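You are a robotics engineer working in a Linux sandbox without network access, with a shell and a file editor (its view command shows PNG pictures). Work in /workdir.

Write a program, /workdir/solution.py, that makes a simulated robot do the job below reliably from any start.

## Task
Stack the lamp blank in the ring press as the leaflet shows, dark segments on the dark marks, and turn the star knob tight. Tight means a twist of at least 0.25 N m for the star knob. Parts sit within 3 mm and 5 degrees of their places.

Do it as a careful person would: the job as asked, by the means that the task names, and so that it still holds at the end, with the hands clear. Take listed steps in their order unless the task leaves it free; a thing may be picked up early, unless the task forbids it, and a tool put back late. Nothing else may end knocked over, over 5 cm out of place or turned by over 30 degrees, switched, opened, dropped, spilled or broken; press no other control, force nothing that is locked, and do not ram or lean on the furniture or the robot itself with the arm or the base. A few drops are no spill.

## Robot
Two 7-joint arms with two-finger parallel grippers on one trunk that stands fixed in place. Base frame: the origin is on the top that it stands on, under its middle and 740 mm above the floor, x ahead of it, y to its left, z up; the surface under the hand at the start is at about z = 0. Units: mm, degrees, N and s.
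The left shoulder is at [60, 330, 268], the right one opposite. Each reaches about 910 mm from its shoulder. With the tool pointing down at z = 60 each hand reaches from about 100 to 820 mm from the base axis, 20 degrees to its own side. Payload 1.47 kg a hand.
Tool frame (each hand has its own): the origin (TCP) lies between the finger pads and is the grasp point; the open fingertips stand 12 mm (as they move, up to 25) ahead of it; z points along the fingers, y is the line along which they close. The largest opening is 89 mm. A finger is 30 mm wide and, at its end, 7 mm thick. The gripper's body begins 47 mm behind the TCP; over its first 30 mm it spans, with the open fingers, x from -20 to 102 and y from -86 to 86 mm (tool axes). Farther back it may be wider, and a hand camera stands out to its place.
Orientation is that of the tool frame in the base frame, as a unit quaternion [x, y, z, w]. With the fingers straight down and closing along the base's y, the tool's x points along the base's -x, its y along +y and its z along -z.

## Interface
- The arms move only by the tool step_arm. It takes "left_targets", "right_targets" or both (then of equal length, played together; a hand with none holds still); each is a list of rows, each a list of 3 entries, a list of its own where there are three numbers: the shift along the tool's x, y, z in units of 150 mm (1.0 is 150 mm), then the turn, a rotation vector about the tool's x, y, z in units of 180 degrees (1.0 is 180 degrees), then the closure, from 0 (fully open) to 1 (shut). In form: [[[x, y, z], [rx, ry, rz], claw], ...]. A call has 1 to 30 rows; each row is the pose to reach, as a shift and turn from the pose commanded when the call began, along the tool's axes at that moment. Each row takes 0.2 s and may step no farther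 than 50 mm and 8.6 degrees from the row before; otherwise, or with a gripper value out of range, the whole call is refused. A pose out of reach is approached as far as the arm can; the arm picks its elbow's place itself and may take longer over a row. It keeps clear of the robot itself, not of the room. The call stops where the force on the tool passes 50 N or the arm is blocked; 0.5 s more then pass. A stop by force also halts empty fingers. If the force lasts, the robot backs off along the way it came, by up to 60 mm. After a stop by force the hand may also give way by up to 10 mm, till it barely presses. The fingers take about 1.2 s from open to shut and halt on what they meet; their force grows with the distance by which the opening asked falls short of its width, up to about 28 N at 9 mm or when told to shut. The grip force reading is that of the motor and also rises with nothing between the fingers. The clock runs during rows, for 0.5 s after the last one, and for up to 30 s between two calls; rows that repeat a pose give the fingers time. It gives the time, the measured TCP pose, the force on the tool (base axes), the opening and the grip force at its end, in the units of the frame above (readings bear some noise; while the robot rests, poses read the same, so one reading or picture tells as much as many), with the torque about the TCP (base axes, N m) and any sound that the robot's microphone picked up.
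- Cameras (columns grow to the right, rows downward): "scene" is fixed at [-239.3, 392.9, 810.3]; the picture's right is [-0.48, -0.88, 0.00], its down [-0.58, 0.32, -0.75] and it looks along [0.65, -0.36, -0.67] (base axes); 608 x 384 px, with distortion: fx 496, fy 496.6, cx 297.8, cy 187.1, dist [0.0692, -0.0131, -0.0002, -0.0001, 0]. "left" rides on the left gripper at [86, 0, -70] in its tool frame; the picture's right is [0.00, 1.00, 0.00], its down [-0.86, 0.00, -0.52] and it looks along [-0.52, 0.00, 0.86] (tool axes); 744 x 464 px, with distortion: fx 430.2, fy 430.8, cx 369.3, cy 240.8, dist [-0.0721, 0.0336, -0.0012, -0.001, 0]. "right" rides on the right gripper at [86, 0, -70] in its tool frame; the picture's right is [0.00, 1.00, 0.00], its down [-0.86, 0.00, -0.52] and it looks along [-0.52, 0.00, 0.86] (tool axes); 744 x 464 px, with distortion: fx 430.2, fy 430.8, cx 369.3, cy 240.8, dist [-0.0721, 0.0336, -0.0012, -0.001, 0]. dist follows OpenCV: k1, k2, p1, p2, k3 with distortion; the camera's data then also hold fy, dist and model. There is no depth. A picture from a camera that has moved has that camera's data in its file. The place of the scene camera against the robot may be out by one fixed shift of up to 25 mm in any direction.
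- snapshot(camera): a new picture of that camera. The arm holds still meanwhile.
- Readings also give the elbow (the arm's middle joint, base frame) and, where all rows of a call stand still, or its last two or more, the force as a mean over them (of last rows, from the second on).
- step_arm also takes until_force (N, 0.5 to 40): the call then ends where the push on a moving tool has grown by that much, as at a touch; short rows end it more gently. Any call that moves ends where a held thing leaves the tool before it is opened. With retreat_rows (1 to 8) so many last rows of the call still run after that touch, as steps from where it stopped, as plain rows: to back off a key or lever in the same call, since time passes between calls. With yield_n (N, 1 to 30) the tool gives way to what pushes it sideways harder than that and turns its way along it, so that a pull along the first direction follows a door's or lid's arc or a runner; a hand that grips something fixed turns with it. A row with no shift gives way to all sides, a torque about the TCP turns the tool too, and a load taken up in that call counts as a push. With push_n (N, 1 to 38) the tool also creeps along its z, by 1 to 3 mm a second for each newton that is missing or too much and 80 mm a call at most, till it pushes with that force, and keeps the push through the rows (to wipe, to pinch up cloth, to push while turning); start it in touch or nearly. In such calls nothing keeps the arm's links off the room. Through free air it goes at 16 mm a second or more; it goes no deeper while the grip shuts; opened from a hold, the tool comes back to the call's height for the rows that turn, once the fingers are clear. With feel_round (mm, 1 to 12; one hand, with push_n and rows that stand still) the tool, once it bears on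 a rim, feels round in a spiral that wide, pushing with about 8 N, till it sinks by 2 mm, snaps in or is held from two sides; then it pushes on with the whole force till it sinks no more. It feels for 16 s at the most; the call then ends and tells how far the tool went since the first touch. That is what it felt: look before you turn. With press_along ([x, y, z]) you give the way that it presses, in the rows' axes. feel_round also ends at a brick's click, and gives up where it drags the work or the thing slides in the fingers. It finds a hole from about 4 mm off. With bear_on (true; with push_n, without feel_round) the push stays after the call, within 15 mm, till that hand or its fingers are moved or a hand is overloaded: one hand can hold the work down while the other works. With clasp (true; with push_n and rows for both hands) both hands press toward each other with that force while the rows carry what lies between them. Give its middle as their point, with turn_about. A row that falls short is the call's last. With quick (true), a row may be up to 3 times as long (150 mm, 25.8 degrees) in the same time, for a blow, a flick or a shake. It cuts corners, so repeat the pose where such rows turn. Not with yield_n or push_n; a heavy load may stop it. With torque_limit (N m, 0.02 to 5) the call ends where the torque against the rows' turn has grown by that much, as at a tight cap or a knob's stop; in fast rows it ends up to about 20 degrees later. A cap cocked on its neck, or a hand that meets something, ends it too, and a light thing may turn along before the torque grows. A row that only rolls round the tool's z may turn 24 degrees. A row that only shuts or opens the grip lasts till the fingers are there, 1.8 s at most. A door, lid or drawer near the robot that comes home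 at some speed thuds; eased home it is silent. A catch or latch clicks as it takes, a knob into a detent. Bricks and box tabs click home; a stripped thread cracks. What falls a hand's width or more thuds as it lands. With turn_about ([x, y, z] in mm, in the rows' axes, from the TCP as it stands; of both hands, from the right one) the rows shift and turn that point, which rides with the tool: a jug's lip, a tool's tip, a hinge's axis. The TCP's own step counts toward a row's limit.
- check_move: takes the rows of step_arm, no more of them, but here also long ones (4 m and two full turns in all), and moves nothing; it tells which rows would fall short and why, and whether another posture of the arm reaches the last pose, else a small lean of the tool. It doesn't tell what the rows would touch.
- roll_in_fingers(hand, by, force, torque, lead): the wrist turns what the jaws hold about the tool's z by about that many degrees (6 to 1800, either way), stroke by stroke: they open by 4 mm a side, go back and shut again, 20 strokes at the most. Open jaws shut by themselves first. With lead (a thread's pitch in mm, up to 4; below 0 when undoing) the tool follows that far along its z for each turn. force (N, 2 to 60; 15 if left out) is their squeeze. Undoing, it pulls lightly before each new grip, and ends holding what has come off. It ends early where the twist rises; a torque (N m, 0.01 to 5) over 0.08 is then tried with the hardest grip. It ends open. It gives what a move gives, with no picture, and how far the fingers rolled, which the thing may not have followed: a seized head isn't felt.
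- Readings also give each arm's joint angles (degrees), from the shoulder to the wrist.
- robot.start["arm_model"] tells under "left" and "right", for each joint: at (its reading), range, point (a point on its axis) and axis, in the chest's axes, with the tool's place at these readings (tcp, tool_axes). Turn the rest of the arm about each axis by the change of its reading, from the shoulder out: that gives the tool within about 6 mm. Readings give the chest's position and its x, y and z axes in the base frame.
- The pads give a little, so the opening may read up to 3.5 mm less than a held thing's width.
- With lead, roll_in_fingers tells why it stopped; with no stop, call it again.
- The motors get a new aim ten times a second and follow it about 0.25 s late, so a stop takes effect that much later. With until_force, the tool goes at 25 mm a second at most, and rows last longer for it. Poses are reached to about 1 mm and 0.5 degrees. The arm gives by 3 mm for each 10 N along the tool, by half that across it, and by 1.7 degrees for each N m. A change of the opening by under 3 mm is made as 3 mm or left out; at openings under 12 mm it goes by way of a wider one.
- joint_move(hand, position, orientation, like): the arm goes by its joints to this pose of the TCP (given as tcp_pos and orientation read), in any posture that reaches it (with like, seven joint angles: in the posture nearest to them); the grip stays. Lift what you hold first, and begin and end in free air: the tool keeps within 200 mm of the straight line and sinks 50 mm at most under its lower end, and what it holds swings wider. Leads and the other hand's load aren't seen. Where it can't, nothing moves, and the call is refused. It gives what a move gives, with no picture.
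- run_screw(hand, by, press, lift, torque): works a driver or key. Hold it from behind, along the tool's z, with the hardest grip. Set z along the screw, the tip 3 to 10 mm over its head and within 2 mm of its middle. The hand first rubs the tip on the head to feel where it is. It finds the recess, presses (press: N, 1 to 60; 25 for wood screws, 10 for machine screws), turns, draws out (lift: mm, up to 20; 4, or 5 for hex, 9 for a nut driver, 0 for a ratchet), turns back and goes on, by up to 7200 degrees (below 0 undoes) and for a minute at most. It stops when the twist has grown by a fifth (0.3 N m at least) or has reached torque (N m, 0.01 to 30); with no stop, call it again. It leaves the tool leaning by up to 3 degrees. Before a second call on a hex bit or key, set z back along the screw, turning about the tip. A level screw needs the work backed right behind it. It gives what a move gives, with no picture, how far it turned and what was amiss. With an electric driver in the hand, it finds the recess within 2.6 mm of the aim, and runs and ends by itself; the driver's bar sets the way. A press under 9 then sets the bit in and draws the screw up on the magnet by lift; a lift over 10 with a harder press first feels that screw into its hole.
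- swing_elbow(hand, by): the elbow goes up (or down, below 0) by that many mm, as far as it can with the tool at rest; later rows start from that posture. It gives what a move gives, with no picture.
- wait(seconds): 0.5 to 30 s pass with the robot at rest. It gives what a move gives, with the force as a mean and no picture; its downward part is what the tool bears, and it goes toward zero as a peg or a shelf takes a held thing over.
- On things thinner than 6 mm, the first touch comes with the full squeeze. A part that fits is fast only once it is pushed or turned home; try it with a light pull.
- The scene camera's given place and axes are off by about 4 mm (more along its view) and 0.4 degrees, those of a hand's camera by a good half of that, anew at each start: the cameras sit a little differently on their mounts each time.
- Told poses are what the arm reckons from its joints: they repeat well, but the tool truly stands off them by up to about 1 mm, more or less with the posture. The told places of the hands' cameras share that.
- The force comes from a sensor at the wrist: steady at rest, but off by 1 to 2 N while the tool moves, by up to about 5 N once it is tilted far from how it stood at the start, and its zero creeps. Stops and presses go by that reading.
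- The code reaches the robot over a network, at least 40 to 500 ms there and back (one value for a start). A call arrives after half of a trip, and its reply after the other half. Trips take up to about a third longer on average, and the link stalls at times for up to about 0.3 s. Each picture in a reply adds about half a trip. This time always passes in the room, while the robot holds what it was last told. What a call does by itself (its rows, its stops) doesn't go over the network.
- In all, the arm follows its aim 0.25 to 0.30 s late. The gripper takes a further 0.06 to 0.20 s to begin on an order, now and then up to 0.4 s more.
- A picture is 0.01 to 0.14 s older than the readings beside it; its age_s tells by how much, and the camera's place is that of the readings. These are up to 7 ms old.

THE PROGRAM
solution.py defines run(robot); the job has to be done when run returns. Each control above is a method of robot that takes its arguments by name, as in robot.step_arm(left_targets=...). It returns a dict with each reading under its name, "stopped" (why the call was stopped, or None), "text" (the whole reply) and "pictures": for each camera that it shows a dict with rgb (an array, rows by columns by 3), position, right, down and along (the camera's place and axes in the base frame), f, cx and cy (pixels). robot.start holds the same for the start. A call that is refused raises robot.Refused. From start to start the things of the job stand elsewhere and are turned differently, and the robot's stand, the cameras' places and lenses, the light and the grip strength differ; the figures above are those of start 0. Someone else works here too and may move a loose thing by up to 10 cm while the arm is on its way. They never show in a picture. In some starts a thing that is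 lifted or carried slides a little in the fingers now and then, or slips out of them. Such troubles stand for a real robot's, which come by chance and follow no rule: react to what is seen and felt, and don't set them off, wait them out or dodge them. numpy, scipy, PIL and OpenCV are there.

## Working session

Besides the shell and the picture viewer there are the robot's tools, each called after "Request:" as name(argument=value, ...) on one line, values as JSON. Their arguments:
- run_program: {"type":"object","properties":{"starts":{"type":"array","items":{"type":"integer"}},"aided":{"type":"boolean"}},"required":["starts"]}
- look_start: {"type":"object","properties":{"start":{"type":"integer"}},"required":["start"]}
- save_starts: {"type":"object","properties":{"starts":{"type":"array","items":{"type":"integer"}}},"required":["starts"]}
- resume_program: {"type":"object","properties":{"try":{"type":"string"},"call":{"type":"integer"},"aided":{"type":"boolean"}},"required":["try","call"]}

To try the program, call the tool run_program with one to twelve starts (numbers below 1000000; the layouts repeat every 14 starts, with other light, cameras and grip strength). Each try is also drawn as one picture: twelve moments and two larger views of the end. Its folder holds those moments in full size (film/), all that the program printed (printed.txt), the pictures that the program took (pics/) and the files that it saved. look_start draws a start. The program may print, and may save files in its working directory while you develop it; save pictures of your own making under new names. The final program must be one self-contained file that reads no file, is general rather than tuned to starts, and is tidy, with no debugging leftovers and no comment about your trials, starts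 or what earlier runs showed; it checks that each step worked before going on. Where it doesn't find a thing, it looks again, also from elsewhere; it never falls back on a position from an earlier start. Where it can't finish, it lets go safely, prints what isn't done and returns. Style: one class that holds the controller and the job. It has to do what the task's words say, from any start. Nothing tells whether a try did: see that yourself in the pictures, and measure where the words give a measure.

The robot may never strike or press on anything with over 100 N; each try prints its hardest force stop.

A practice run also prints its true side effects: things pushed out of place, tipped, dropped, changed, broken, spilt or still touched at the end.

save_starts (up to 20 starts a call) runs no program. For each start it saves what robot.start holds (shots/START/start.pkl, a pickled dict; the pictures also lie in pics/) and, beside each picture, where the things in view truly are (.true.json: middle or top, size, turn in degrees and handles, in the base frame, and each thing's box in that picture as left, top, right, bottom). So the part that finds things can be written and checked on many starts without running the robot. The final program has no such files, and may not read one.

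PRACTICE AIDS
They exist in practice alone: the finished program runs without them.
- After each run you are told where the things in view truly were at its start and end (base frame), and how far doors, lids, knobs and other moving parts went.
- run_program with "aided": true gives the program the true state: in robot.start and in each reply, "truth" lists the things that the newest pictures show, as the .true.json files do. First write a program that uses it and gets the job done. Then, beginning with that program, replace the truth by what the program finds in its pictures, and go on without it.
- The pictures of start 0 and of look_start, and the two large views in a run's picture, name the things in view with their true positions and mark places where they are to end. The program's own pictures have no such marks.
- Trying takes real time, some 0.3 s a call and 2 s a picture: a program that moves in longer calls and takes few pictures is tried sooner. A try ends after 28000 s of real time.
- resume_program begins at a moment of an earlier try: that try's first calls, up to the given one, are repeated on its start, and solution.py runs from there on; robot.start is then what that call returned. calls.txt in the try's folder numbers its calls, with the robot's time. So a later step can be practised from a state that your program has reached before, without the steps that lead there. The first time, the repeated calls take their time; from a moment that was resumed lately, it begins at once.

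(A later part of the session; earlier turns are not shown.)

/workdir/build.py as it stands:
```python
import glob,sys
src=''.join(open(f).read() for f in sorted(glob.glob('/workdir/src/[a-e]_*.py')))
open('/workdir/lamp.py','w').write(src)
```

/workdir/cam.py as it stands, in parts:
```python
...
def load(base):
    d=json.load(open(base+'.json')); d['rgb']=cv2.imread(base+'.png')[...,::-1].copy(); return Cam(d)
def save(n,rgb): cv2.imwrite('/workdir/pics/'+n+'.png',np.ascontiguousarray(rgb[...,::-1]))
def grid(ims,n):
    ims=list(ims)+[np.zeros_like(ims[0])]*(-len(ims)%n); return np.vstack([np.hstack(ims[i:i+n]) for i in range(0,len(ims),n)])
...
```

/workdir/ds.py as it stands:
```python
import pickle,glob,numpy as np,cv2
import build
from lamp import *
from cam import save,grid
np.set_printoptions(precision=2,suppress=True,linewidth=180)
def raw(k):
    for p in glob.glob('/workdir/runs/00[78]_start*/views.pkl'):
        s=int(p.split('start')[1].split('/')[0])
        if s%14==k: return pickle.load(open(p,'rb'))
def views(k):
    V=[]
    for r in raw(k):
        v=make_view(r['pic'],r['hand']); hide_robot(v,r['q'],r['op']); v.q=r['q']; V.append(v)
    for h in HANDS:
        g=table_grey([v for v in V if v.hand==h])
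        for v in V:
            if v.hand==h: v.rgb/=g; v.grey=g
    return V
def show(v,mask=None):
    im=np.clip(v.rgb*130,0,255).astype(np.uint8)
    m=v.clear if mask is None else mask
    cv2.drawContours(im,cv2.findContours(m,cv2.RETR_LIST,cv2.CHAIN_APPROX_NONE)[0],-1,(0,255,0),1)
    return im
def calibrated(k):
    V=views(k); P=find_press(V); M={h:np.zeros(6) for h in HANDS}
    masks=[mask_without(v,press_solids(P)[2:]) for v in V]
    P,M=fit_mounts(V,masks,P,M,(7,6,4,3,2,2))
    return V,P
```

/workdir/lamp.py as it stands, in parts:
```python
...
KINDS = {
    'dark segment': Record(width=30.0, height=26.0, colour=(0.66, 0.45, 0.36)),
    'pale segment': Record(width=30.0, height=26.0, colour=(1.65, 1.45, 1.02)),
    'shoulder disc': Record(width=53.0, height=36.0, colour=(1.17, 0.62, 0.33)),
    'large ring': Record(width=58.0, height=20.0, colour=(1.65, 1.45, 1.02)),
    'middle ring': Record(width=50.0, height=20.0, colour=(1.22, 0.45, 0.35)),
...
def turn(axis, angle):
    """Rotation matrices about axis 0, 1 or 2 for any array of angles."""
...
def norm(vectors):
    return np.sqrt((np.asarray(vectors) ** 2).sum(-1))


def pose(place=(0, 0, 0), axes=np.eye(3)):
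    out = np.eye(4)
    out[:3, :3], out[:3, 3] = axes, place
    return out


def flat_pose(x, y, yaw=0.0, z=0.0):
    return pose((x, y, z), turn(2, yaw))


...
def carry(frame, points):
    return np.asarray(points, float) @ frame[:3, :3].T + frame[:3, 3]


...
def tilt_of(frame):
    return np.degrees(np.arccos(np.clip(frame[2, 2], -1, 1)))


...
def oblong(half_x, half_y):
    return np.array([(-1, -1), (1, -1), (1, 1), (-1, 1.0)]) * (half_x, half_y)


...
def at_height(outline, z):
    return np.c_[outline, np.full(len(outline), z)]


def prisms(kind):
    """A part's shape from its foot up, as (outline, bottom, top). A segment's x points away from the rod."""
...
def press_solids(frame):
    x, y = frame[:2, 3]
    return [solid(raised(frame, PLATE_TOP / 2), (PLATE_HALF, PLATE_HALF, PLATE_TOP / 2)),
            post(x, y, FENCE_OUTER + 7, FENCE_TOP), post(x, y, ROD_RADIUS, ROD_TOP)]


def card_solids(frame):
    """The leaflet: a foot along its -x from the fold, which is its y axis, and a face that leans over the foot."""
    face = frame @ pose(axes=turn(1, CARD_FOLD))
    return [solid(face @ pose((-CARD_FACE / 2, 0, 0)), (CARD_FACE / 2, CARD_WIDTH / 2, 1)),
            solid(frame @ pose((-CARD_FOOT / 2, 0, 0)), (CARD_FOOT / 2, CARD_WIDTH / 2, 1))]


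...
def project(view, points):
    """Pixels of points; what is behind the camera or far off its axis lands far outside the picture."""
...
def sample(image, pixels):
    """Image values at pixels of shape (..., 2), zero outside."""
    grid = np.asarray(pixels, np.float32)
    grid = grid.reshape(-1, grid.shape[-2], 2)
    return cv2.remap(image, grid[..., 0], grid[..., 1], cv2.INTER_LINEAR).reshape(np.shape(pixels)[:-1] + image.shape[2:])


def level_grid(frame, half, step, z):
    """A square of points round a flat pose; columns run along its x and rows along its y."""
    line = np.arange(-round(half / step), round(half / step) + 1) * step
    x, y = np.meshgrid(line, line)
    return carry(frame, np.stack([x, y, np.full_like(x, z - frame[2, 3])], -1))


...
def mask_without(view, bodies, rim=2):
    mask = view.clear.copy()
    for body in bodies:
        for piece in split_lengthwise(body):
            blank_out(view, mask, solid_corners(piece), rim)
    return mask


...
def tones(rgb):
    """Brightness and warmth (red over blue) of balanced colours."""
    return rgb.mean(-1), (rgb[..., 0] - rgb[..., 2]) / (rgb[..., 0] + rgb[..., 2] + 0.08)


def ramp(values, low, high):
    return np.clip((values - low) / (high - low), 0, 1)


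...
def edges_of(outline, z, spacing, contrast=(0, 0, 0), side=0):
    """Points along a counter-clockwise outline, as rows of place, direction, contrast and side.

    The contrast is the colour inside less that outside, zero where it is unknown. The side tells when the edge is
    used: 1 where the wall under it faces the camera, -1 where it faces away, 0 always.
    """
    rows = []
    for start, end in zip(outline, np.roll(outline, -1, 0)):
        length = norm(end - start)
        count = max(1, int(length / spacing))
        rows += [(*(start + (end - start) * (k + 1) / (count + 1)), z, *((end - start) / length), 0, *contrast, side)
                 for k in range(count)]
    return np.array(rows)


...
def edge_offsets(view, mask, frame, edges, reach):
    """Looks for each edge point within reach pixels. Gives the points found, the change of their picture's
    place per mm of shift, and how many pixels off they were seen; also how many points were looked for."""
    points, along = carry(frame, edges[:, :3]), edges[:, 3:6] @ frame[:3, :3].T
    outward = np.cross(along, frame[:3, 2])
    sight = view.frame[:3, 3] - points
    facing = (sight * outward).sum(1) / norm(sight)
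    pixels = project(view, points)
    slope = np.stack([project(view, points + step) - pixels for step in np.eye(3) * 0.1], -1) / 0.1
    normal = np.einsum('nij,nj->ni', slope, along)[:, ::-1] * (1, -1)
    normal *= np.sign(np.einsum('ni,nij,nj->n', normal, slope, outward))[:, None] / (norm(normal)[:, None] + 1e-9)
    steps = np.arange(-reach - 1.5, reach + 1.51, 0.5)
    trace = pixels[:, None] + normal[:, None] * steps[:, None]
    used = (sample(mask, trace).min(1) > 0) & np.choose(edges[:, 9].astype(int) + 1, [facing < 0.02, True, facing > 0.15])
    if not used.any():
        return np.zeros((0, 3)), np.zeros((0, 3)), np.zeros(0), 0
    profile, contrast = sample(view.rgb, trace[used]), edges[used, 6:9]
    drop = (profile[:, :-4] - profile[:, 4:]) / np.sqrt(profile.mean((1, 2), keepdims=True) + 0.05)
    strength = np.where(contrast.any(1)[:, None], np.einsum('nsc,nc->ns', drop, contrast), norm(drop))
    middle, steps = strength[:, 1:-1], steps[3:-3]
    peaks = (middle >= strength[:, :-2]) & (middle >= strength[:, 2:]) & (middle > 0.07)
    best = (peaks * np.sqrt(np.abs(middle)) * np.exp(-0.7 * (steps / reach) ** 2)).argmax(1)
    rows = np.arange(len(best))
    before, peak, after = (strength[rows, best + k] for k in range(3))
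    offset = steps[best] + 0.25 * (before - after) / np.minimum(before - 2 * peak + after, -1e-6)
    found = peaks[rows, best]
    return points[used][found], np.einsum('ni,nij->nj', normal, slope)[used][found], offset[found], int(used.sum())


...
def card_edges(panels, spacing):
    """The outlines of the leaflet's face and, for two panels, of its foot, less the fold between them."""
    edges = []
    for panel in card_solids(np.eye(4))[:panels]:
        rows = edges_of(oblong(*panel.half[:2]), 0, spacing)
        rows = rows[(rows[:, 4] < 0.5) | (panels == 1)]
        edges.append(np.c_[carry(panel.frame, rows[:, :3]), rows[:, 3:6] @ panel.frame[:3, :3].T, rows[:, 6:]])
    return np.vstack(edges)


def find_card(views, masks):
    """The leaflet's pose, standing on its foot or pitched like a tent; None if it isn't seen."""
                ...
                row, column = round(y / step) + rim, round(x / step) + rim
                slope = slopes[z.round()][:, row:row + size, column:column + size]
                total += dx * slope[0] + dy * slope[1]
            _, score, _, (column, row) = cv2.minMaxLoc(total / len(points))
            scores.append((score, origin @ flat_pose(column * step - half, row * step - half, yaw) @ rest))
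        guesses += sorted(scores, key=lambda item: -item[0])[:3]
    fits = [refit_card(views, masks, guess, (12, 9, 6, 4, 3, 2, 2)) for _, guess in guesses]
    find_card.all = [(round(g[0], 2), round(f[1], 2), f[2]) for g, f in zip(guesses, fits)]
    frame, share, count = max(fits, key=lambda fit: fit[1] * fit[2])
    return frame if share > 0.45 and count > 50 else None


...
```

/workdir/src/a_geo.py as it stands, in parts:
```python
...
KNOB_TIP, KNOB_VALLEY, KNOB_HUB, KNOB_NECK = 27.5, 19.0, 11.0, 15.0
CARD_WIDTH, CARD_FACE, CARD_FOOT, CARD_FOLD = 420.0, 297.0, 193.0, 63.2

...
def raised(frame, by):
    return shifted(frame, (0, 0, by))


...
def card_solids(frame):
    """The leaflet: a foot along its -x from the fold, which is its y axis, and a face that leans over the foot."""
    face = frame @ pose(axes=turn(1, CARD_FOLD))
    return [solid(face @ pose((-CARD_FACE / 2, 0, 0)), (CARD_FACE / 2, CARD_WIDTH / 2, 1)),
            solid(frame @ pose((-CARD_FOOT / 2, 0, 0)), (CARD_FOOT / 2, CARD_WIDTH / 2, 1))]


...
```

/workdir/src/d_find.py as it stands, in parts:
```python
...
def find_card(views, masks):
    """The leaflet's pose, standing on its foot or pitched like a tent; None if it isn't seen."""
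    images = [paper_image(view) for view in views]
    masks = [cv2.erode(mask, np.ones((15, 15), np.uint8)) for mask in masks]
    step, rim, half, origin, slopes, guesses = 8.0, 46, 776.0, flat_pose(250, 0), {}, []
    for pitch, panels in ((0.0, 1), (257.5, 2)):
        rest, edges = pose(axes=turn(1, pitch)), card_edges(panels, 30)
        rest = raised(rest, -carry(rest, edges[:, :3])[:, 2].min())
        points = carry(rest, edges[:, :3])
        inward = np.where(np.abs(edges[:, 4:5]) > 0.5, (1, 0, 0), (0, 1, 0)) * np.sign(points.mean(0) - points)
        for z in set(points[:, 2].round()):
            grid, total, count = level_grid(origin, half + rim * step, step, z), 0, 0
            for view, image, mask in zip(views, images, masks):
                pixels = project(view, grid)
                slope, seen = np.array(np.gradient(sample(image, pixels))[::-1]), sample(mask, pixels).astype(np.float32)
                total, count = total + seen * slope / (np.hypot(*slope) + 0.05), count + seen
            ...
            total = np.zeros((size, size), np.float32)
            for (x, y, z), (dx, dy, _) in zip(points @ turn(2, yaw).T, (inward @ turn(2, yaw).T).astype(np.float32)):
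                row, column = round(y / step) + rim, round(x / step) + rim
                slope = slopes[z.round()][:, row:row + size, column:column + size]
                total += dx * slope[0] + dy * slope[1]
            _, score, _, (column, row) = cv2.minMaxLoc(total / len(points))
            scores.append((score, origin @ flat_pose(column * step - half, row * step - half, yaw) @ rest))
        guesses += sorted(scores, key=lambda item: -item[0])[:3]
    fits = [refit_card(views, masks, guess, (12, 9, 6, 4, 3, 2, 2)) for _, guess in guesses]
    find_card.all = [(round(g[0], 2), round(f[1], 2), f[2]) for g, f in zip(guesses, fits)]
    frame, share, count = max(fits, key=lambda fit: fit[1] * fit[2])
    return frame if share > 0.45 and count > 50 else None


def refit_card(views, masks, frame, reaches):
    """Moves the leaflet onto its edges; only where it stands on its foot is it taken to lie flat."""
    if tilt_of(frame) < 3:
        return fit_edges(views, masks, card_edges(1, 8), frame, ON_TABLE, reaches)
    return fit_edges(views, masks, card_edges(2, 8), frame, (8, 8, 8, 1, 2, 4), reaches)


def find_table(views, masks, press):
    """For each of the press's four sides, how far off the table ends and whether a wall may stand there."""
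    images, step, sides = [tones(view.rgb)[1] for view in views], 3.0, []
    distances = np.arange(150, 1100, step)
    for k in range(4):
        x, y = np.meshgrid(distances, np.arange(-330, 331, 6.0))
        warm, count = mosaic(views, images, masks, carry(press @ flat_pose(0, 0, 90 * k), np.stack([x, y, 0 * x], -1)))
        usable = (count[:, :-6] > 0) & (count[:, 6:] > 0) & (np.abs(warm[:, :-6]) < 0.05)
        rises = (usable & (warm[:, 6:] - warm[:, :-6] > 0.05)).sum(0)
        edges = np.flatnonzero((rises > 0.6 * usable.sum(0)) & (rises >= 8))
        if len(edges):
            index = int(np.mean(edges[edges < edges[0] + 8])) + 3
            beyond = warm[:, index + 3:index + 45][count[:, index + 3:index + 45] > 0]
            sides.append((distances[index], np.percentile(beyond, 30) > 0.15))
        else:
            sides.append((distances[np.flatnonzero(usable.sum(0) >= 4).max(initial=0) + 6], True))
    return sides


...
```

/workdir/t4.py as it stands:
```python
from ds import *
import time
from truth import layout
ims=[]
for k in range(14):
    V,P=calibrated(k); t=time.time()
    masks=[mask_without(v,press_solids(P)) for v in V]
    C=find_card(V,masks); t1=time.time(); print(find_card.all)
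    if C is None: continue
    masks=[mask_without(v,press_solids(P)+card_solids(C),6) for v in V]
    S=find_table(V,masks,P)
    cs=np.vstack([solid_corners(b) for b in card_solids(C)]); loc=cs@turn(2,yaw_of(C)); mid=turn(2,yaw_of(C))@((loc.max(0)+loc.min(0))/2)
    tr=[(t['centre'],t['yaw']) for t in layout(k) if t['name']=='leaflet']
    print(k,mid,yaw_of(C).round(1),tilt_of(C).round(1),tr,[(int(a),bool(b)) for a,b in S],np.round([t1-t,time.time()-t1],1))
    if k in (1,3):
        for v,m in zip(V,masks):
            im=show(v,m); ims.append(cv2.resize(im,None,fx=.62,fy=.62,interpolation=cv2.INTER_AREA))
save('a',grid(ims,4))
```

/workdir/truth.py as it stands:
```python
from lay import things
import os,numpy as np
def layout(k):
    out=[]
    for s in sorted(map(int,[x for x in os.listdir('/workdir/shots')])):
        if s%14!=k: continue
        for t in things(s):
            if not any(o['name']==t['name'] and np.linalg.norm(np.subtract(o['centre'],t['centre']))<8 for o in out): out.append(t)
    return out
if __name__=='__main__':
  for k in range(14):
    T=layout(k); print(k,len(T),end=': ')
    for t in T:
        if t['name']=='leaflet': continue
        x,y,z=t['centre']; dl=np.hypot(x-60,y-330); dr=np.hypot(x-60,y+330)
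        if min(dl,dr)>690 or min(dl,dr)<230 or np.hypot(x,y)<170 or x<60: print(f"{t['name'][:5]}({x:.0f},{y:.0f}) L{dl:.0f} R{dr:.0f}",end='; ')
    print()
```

```bash
cd /workdir; python3 - <<'E'
s=open('src/c_fit.py').read()
s=s.replace('''    """Points along a counter-clockwise outline, as rows of place, direction, contrast and side.
''','''    """Points along a counter-clockwise outline, as rows of place, direction, outward normal, contrast and side.
''').replace('''        count = max(1, int(length / spacing))
        rows += [(*(start + (end - start) * (k + 1) / (count + 1)), z, *((end - start) / length), 0, *contrast, side)
                 for k in range(count)]
    return np.array(rows)
''','''        count, (x, y) = max(1, int(length / spacing)), (end - start) / length
        rows += [(*(start + (end - start) * (k + 1) / (count + 1)), z, x, y, 0, y, -x, 0, *contrast, side)
                 for k in range(count)]
    return np.array(rows)


def carry_edges(frame, edges):
    axes = frame[:3, :3].T
    return np.c_[carry(frame, edges[:, :3]), edges[:, 3:6] @ axes, edges[:, 6:9] @ axes, edges[:, 9:]]
''').replace('''    points, along = carry(frame, edges[:, :3]), edges[:, 3:6] @ frame[:3, :3].T
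    outward = np.cross(along, frame[:3, 2])
''','''    points, along, outward, contrast, side = np.split(carry_edges(frame, edges), (3, 6, 9, 12), 1)
''').replace("edges[:, 9].astype(int)","side[:, 0].astype(int)").replace("edges[used, 6:9]","contrast[used]")
open('src/c_fit.py','w').write(s)
s=open('src/d_find.py').read()
s=s.replace('''        rows = edges_of(oblong(*panel.half[:2]), 0, spacing)
        rows = rows[(rows[:, 4] < 0.5) | (panels == 1)]
        edges.append(np.c_[carry(panel.frame, rows[:, :3]), rows[:, 3:6] @ panel.frame[:3, :3].T, rows[:, 6:]])
''','''        rows = edges_of(oblong(*panel.half[:2]), 0, spacing, (0, 0.3, 0.9))
        edges.append(carry_edges(panel.frame, rows[(rows[:, 4] < 0.5) | (panels == 1)]))
''').replace("key=lambda fit: fit[1] * fit[2])","key=lambda fit: fit[1] * fit[2] / (fit[2] + 40))")
open('src/d_find.py','w').write(s)
E
cat > t6.py <<'E'
from ds import *
import lamp
for k in (0,2,4,7,8,9,12):
    V,P=calibrated(k)
    masks=[mask_without(v,press_solids(P)) for v in V]
    C=find_card(V,masks)
    y=np.array([0,0,0,420,297,63.2,0,0])
    def edges(y):
        rows=edges_of(oblong(297/2,210),0,8,(0,.3,.9)); rows[:,0]=(rows[:,0]/297-.5)*y[4]; rows[:,1]*=y[3]/420
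        return carry_edges(C@flat_pose(*y[:3])@pose((0,0,y[6]),turn(1,y[5])),rows)
    for reach in (6,4,3,2,2):
        E0=edges(y); obs=[]
        for v,m in zip(V,masks):
            p,s,o,n=edge_offsets(v,m,np.eye(4),E0,reach)
            idx=[int(norm(E0[:,:3]-q).argmin()) for q in p]; obs.append((idx,s,o))
        idx=np.concatenate([o[0] for o in obs]).astype(int); s=np.vstack([o[1] for o in obs]); o=np.concatenate([o[2] for o in obs])
        r=least_squares(lambda z:np.r_[((edges(z)[idx,:3]-E0[idx,:3])*s).sum(1)-o,z[7],z[6]*.5],y,loss='cauchy',f_scale=.6); y=r.x
    print(k,find_card.all[0],tilt_of(C).round(),y,(abs(r.fun)<1.2).mean().round(2))
E
python3 t6.py
```

```text
0 (0.43, 0.5, 212) 0.0 [  1.83   1.13   0.08 418.41 288.24  59.88   8.09   0.  ] 0.98Traceback (most recent call last):
  File "/workdir/t6.py", line 12, in <module>
    E0=edges(y); obs=[]
  File "/workdir/t6.py", line 10, in edges
    return carry_edges(C@flat_pose(*y[:3])@pose((0,0,y[6]),turn(1,y[5])),rows)
                       ~^~~~~~~~~~~~~~~~~~
ValueError: matmul: Input operand 0 does not have enough dimensions (has 0, gufunc core with signature (n?,k),(k,m?)->(n?,m?) requires 1)
```

```bash
cd /workdir; sed -i 's/share > 0.45 and count > 50/share > 0.3 and count > 50/' src/d_find.py; sed -i 's/z\[6\]\*.5/z[6]*.02/; s/(6,4,3,2,2)/(8,8,6,4,3,2,2)/' t6.py; python3 t6.py; python3 -c "
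from truth import layout
for k in (0,3,7): print([t for t in layout(k) if t['name']=='leaflet'])
from ds import *
V,P=calibrated(1); a=show(V[1])[280:464,400:620]; b=show(V[4])[160:340,500:720];V,P=calibrated(3); c=show(V[4])[170:350,460:680]
save('a',np.hstack([cv2.resize(x[:180],None,fx=2.7,fy=2.7,interpolation=cv2.INTER_CUBIC) for x in (a,b,c)]))"
```

```text
0 (0.43, 0.5, 212) 0.0 [  1.83   1.13   0.08 418.41 288.27  59.88   8.09   0.  ] 0.98
2 (0.42, 0.38, 171) 103.0 [ -4.88   1.06   0.53 426.91 294.2   64.33  -0.76   0.  ] 0.68
4 (0.4, 0.45, 228) 105.0 [-24.22  10.95   1.6  470.41 301.62  65.44  14.29   0.  ] 0.73
7 (0.42, 0.81, 287) 0.0 [  -1.56    9.68   -0.07  421.58 2600.87 -116.49    7.3     0.  ] 0.99
8 (0.44, 0.83, 370) 0.0 [  2.55   0.03   0.11 419.42 284.58  60.59   6.23   0.  ] 0.97
9 (0.46, 0.48, 202) 0.0 [  1.95   0.64   0.07 419.14 289.53  59.78   7.47   0.  ] 1.0
12 (0.42, 0.57, 219) 0.0 [  1.57   1.23  -0.13 423.03 284.09  59.91   5.15   0.  ] 1.0
[{'name': 'leaflet', 'centre': [420.0, -339.0, 133.0], 'size': [420.0, 193.0, 265.0], 'yaw': 174.0, 'tilt': 0, 'foot_top_z': [0.0, 265.0], 'box': [346, 39, 531, 251]}]
[{'name': 'leaflet', 'centre': [633.0, -52.0, 87.0], 'size': [420.0, 193.0, 265.0], 'yaw': -95.0, 'tilt': 104, 'foot_top_z': [-39.0, 213.0], 'box': [166, 99, 313, 280]}]
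[{'name': 'leaflet', 'centre': [614.0, 271.0, 133.0], 'size': [420.0, 193.0, 265.0], 'yaw': 0.0, 'tilt': 0, 'foot_top_z': [0.0, 265.0], 'box': [328, -4, 496, 148]}]
```

View /workdir/pics/a.png

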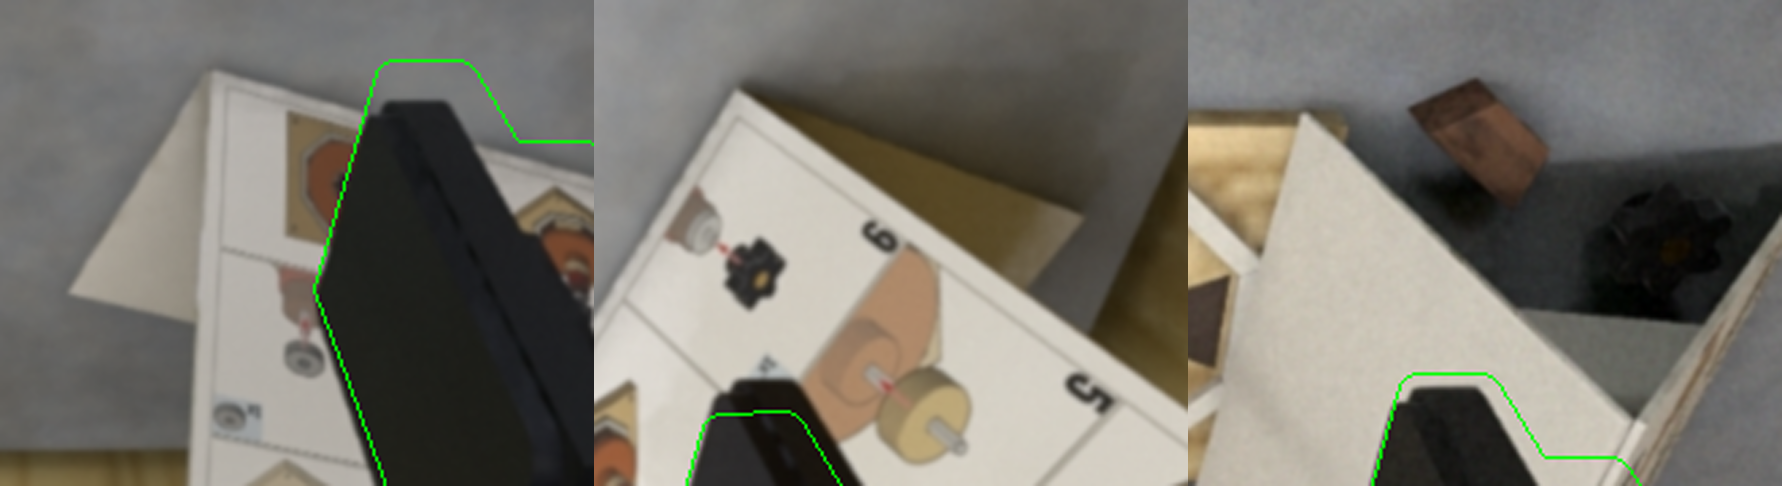

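```bash
cd /workdir; python3 - <<'E'
s=open('src/a_geo.py').read()
s=s.replace("420.0, 297.0, 193.0, 63.2","420.0, 290.0, 193.0, 60.0").replace("face = frame @ pose(axes=turn(1, CARD_FOLD))","face = frame @ pose((0, 0, 7), turn(1, CARD_FOLD))").replace("(CARD_FACE / 2, CARD_WIDTH / 2, 1))","(CARD_FACE / 2, CARD_WIDTH / 2, 3))").replace("pose((-CARD_FOOT / 2, 0, 0)), (CARD_FOOT / 2, CARD_WIDTH / 2, 1))","pose((-CARD_FOOT / 2, 0, 1)), (CARD_FOOT / 2, CARD_WIDTH / 2, 2))")
open('src/a_geo.py','w').write(s)
s=open('src/d_find.py').read()
s=s.replace("(257.5, 2)","(258.0, 2)").replace("rest = raised(rest, -carry(rest, edges[:, :3])[:, 2].min())","rest = raised(rest, 7 - carry(rest, edges[:, :3])[:, 2].min())").replace("share > 0.3 and","share > 0.5 and")
open('src/d_find.py','w').write(s)
E
python3 t4.py
```

```text
[(0.45, 0.79, 334), (0.43, 0.79, 333), (0.39, 0.79, 334), (0.25, 0.43, 277), (0.23, 0.44, 278), (0.22, 0.3, 103)]
0 [ 420.06 -337.85  129.32] 83.3 0.0 [([420.0, -339.0, 133.0], 174.0)] [(651, True), (360, False), (651, False), (534, True)] [1.5 0.1]
[(0.33, 0.74, 190), (0.32, 0.74, 190), (0.26, 0.74, 190), (0.27, 0.46, 157), (0.27, 0.34, 98), (0.25, 0.44, 190)]
1 [ 541.33 -400.01  129.32] 160.8 0.0 [] [(534, True), (645, True), (360, False), (651, False)] [1.4 0.1]
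[(0.43, 0.86, 381), (0.4, 0.86, 381), (0.37, 0.86, 381), (0.26, 0.46, 313), (0.25, 0.02, 9), (0.24, 0.01, 6)]
2 [ 497.   -209.19  129.32] 128.8 0.0 [([499.0, -210.0, 133.0], -141.0)] [(540, True), (648, True), (360, False), (648, False)] [1.4 0.1]
[(0.23, 0.5, 54), (0.23, 0.5, 54), (0.22, 0.27, 93), (0.26, 0.66, 427), (0.25, 0.32, 169), (0.24, 0.32, 169)]
3 [611.1  -50.12 109.11] -2.4 104.1 [([633.0, -52.0, 87.0], -95.0)] [(648, True), (357, False), (648, False), (537, True)] [1.4 0.1]
[(0.42, 0.83, 411), (0.38, 0.83, 411), (0.36, 0.83, 411), (0.27, 0.42, 304), (0.24, 0.42, 310), (0.22, 0.55, 326)]
4 [ 421.34 -340.81  129.32] 89.8 0.0 [([421.0, -342.0, 133.0], 180.0)] [(651, True), (360, False), (654, False), (684, True)] [1.4 0.1]
[(0.42, 0.75, 296), (0.39, 0.75, 296), (0.37, 0.75, 296), (0.25, 0.45, 264), (0.23, 0.11, 28), (0.22, 0.43, 259)]
5 [ 392.28 -356.1   129.32] 90.3 0.0 [([393.0, -357.0, 133.0], -180.0)] [(648, True), (360, False), (654, False), (537, True)] [1.4 0.1]
[(0.32, 0.96, 201), (0.3, 0.96, 201), (0.26, 0.18, 66), (0.27, 0.24, 105), (0.27, 0.68, 172), (0.26, 0.23, 90)]
6 [681.32 166.44 129.32] 179.7 0.0 [([682.0, 167.0, 133.0], -90.0)] [(537, True), (651, True), (360, False), (651, False)] [1.4 0.1]
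[(0.41, 0.73, 255), (0.35, 0.73, 255), (0.35, 0.74, 256), (0.28, 0.48, 270), (0.26, 0.49, 274), (0.26, 0.59, 277)]
7 [612.5  268.78 129.32] -89.7 0.0 [([614.0, 271.0, 133.0], 0.0)] [(648, True), (531, True), (645, True), (360, False)] [1.4 0.1]
[(0.43, 0.94, 414), (0.4, 0.94, 414), (0.35, 0.94, 414), (0.38, 0.5, 324), (0.35, 0.43, 320), (0.35, 0.5, 320)]
8 [604.2  153.08 129.32] 176.7 0.0 [([606.0, 152.0, 133.0], -94.0)] [(537, True), (648, True), (360, False), (651, False)] [1.4 0.1]
[(0.46, 0.86, 354), (0.46, 0.86, 355), (0.41, 0.86, 353), (0.24, 0.46, 283), (0.24, 0.46, 282), (0.23, 0.41, 141)]
9 [ 440.32 -336.49  129.32] 85.2 0.0 [([438.0, -338.0, 133.0], 175.0)] [(642, True), (360, False), (654, False), (537, True)] [1.3 0.1]
[(0.44, 0.9, 373), (0.43, 0.9, 373), (0.43, 0.9, 373), (0.24, 0.44, 269), (0.23, 0.43, 267), (0.22, 0.31, 112)]
10 [ 450.   -337.17  129.32] 96.3 0.0 [([449.0, -338.0, 133.0], -174.0)] [(639, False), (357, False), (648, False), (537, True)] [1.4 0.1]
[(0.39, 0.75, 245), (0.39, 0.74, 244), (0.34, 0.74, 244), (0.24, 0.54, 295), (0.24, 0.53, 289), (0.23, 0.53, 291)]
11 [ 365.13 -352.79  129.32] 94.1 0.0 [([368.0, -355.0, 133.0], -176.0)] [(645, True), (360, False), (651, False), (531, True)] [1.5 0.1]
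[(0.44, 0.82, 306), (0.4, 0.82, 306), (0.38, 0.82, 306), (0.24, 0.5, 250), (0.23, 0.51, 253), (0.22, 0.47, 245)]
12 [567.81 320.65 129.32] -85.2 0.0 [([566.0, 322.0, 133.0], 5.0)] [(651, True), (537, True), (651, True), (360, False)] [1.5 0.1]
[(0.36, 0.65, 225), (0.35, 0.66, 226), (0.31, 0.66, 227), (0.24, 0.48, 265), (0.22, 0.48, 264), (0.21, 0.51, 250)]
13 [ 401.16 -306.62  129.32] 90.6 0.0 [([402.0, -308.0, 133.0], -179.0)] [(645, True), (363, False), (654, False), (837, True)] [1.4 0.1]
```

```bash
cd /workdir; python3 - <<'E'
s=open('src/d_find.py').read()
a=s.index('    fits = [refit_card'); b=s.index('def refit_card')
s=s[:a]+'''    fits = [(score, *refit_card(views, masks, guess, (12, 9, 6, 4, 3, 2, 2))) for score, guess in guesses]
    _, frame, share, count = max(fits, key=lambda fit: fit[0] * fit[2] * fit[3] / (fit[3] + 40))
    return frame if share > 0.5 and count > 50 else None


'''+s[b:]
s=s.replace("np.arange(-330, 331, 6.0)","np.arange(-600, 601, 6.0)").replace("(rises > 0.6 * usable.sum(0)) & (rises >= 8)","(rises > 0.55 * usable.sum(0)) & (rises >= 10)")
s=s.replace('''            beyond = warm[:, index + 3:index + 45][count[:, index + 3:index + 45] > 0]
            sides.append((distances[index], np.percentile(beyond, 30) > 0.15))
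''','''            band = np.s_[usable[:, index - 3], index + 5:index + 50]
            beyond = warm[band][count[band] > 0]
            sides.append((distances[index], len(beyond) < 400 or np.percentile(beyond, 35) > 0.15))
''').replace("usable.sum(0) >= 4","usable.sum(0) >= 20")
s+='''

def part_image(view):
    """1 where a view shows wood or black plastic, 0 where it shows the grey table."""
    bright, warm = tones(view.rgb)
    return np.maximum(ramp(warm, 0.07, 0.15), ramp(-bright / np.maximum(local_grey(bright, warm), 0.3), -0.62, -0.45))


def local_grey(bright, warm):
    """The brightness of the table round each pixel."""
    plain = ((np.abs(warm) < 0.06) & (bright > 0.15)).astype(np.float32)
    total, weight = (cv2.blur(cv2.blur(image, (91, 91)), (45, 45)) for image in (bright * plain, plain))
    return (total + 0.02) / (weight + 0.02)


def stencil(view, kind, frame, step, half):
    """A part's silhouette as a view shows it on the level of its top, on a square grid round the part."""
    out, top, eye = np.zeros((2 * half + 1,) * 2, np.uint8), frame[2, 3] + KINDS[kind].height, view.frame[:3, 3]
    for outline, bottom, upper in prisms(kind):
        rims = [carry(frame, at_height(outline, z)) for z in (bottom, upper)]
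        rims = [(eye + (rim - eye) * (top - eye[2]) / (rim[:, 2:] - eye[2]) - frame[:3, 3])[:, :2] for rim in rims]
        for share in np.linspace(0, 1, 5):
            corners = (rims[0] * share + rims[1] * (1 - share)) / step + half
            cv2.fillPoly(out, [np.round(corners * 16).astype(np.int32)], 1, shift=4)
    return out


def match_part(view, image, mask, kind, near, slack):
    """The best place of a part's silhouette in a view's part image, within slack of a flat pose."""
    size = norm(prisms(kind)[0][0]).max() + 38
    step = size / 45
    centre = flat_pose(*near[:2, 3], z=near[2, 3])
    points = level_grid(centre, size + slack, step, near[2, 3] + KINDS[kind].height)
    pixels = project(view, points)
    patch = (sample(image, pixels) - 0.5) * sample(mask, pixels)
    best = (-1, near)
    for yaw in range(0, 360, 15) if 'segment' in kind else range(0, 60, 15) if kind == 'star knob' else (0,):
        inside = stencil(view, kind, centre @ flat_pose(0, 0, yaw), step, 45)
        around = cv2.dilate(inside, cv2.getStructuringElement(cv2.MORPH_ELLIPSE, (9, 9))) - inside
        rim = inside - cv2.erode(inside, np.ones((7, 7), np.uint8))
        pattern = (inside / inside.sum() + rim / rim.sum()) / 2 - around / around.sum()
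        _, score, _, (column, row) = cv2.minMaxLoc(cv2.matchTemplate(patch, pattern.astype(np.float32), cv2.TM_CCORR))
        if score > best[0]:
            best = (score, flat_pose(*points[row + 45, column + 45, :2], yaw, near[2, 3]))
    return best


def top_colour(views, masks, kind, frame):
    """The middle colour of a part's top, or None where no view shows it."""
    outline, _, top = prisms(kind)[0 if kind == 'shoulder disc' else -1]
    points = carry(frame, np.vstack([at_height(outline * share, top) for share in (0.55, 0.7, 0.8)]))
    colours = np.vstack([sample(view.rgb, project(view, points))[sample(mask, project(view, points)) > 0]
                         for view, mask in zip(views, masks)])
    return np.median(colours, 0) if len(colours) >= len(points) / 2 else None
'''
open('src/d_find.py','w').write(s)
s=open('t4.py').read()
s=s.replace("; print(find_card.all)","")
open('t4.py','w').write(s)
E
python3 t4.py | sed 's/.*)\] \[(/[(/'
cat >> ds.py <<'E'
import os
def world(k):
    f=f'/tmp/world{k}.pkl'
    if not os.path.exists(f):
        V,P=calibrated(k); masks=[mask_without(v,press_solids(P)) for v in V]; C=find_card(V,masks)
        masks=[mask_without(v,press_solids(P)+card_solids(C),6) for v in V]; S=find_table(V,masks,P)
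        pickle.dump((P,C,S),open(f,'wb'))
    V,_=calibrated(k); P,C,S=pickle.load(open(f,'rb'))
    return V,P,C,S,[mask_without(v,press_solids(P)+card_solids(C),3) for v in V]
E
cat > t7.py <<'E'
from ds import *
from truth import layout
NAMES={'dark segment':'dark segment','pale segment':'pale segment','shoulder disc':'shoulder disc','large neck ring':'large ring','middle neck ring':'middle ring','small neck ring':'small ring','thick washer':'washer','star knob':'star knob'}
if __name__=='__main__':
  cols={}
  ims=[]
  for k in range(14):
    V,P,C,S,M=world(k)
    for t in layout(k):
        if t['name']=='leaflet': continue
        kind=NAMES[t['name']]; F=flat_pose(*t['centre'][:2],t['yaw'])
        for v,m in zip(V,M):
            c=top_colour([v],[m],kind,F)
            if c is not None and k!=3: cols.setdefault(kind,[]).append(c)
    if k in (3,6):
        for v,m in zip(V,M): ims.append(cv2.resize((np.clip(v.rgb*110,0,255)*(m[...,None]*.7+.3)*(1-part_image(v)[...,None])+part_image(v)[...,None]*m[...,None]*[255,0,0]).astype(np.uint8),None,fx=.62,fy=.62,interpolation=cv2.INTER_AREA))
  save('a',grid(ims,4))
  for kind,c in cols.items():
    c=np.array(c); b,w=tones(c); r=(c[:,0]-c[:,1])/(c[:,0]+c[:,1]+.08); g=(c[:,1]-c[:,2])/(c[:,2]+c[:,1]+.08); q=[0,3,50,97,100]
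    print(kind,len(c),np.median(c,0),'b',np.percentile(b,q),'rg',np.percentile(r,q),'gb',np.percentile(g,q))
E
python3 t7.py
```

```text
[(651, True), (360, False), (651, False), (540, True)] [1.3 0.1]
1 [ 541.33 -400.01  129.32] 160.8 0.0 [] [(537, True), (645, True), (360, False), (651, False)] [1.3 0.1]
[(537, True), (648, True), (360, False), (648, False)] [1.3 0.1]
[(648, True), (360, False), (651, False), (537, True)] [1.2 0.1]
[(651, True), (360, False), (654, False), (540, True)] [1.3 0.1]
[(648, True), (360, False), (654, False), (540, True)] [1.4 0.1]
[(540, True), (651, True), (360, False), (651, False)] [1.4 0.1]
[(645, True), (531, True), (645, True), (360, False)] [1.4 0.1]
[(540, True), (648, True), (360, False), (651, False)] [1.4 0.1]
[(639, True), (360, False), (654, False), (543, True)] [1.3 0.1]
[(639, True), (357, False), (648, False), (537, True)] [1.4 0.1]
[(645, True), (360, False), (651, False), (540, True)] [1.4 0.1]
[(648, True), (537, True), (651, True), (363, False)] [1.3 0.1]
[(645, True), (363, False), (654, False), (537, True)] [1.4 0.1]
dark segment 193 [0.71 0.54 0.43] b [0.28 0.37 0.56 0.8  0.99] rg [-0.    0.05  0.13  0.16  0.18] gb [-0.01  0.02  0.1   0.15  0.17]
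pale segment 224 [1.11 1.06 0.99] b [0.73 0.76 1.05 1.34 1.56] rg [-0.01  0.    0.03  0.06  0.08] gb [-0.01  0.    0.03  0.11  0.18]
shoulder disc 57 [1.17 0.7  0.42] b [0.64 0.67 0.76 0.9  0.93] rg [0.2  0.23 0.24 0.25 0.25] gb [0.15 0.19 0.23 0.25 0.25]
large ring 63 [1.76 1.59 1.26] b [1.25 1.33 1.53 1.82 1.96] rg [0.   0.04 0.05 0.05 0.06] gb [0.09 0.1  0.11 0.12 0.13]
middle ring 70 [1.27 0.59 0.48] b [0.48 0.57 0.79 0.96 1.  ] rg [0.26 0.28 0.36 0.41 0.41] gb [0.04 0.05 0.09 0.14 0.15]
small ring 53 [0.93 0.7  0.6 ] b [0.44 0.53 0.74 1.02 1.17] rg [0.08 0.1  0.13 0.16 0.16] gb [0.04 0.06 0.08 0.14 0.14]
washer 65 [1.45 1.45 1.42] b [0.6  0.78 1.45 2.1  2.23] rg [-0.04 -0.02  0.01  0.04  0.05] gb [-0.04 -0.03  0.    0.09  0.11]
star knob 46 [0.35 0.32 0.29] b [0.23 0.25 0.32 0.43 0.47] rg [0.01 0.01 0.04 0.06 0.07] gb [0.   0.01 0.04 0.08 0.08]
```

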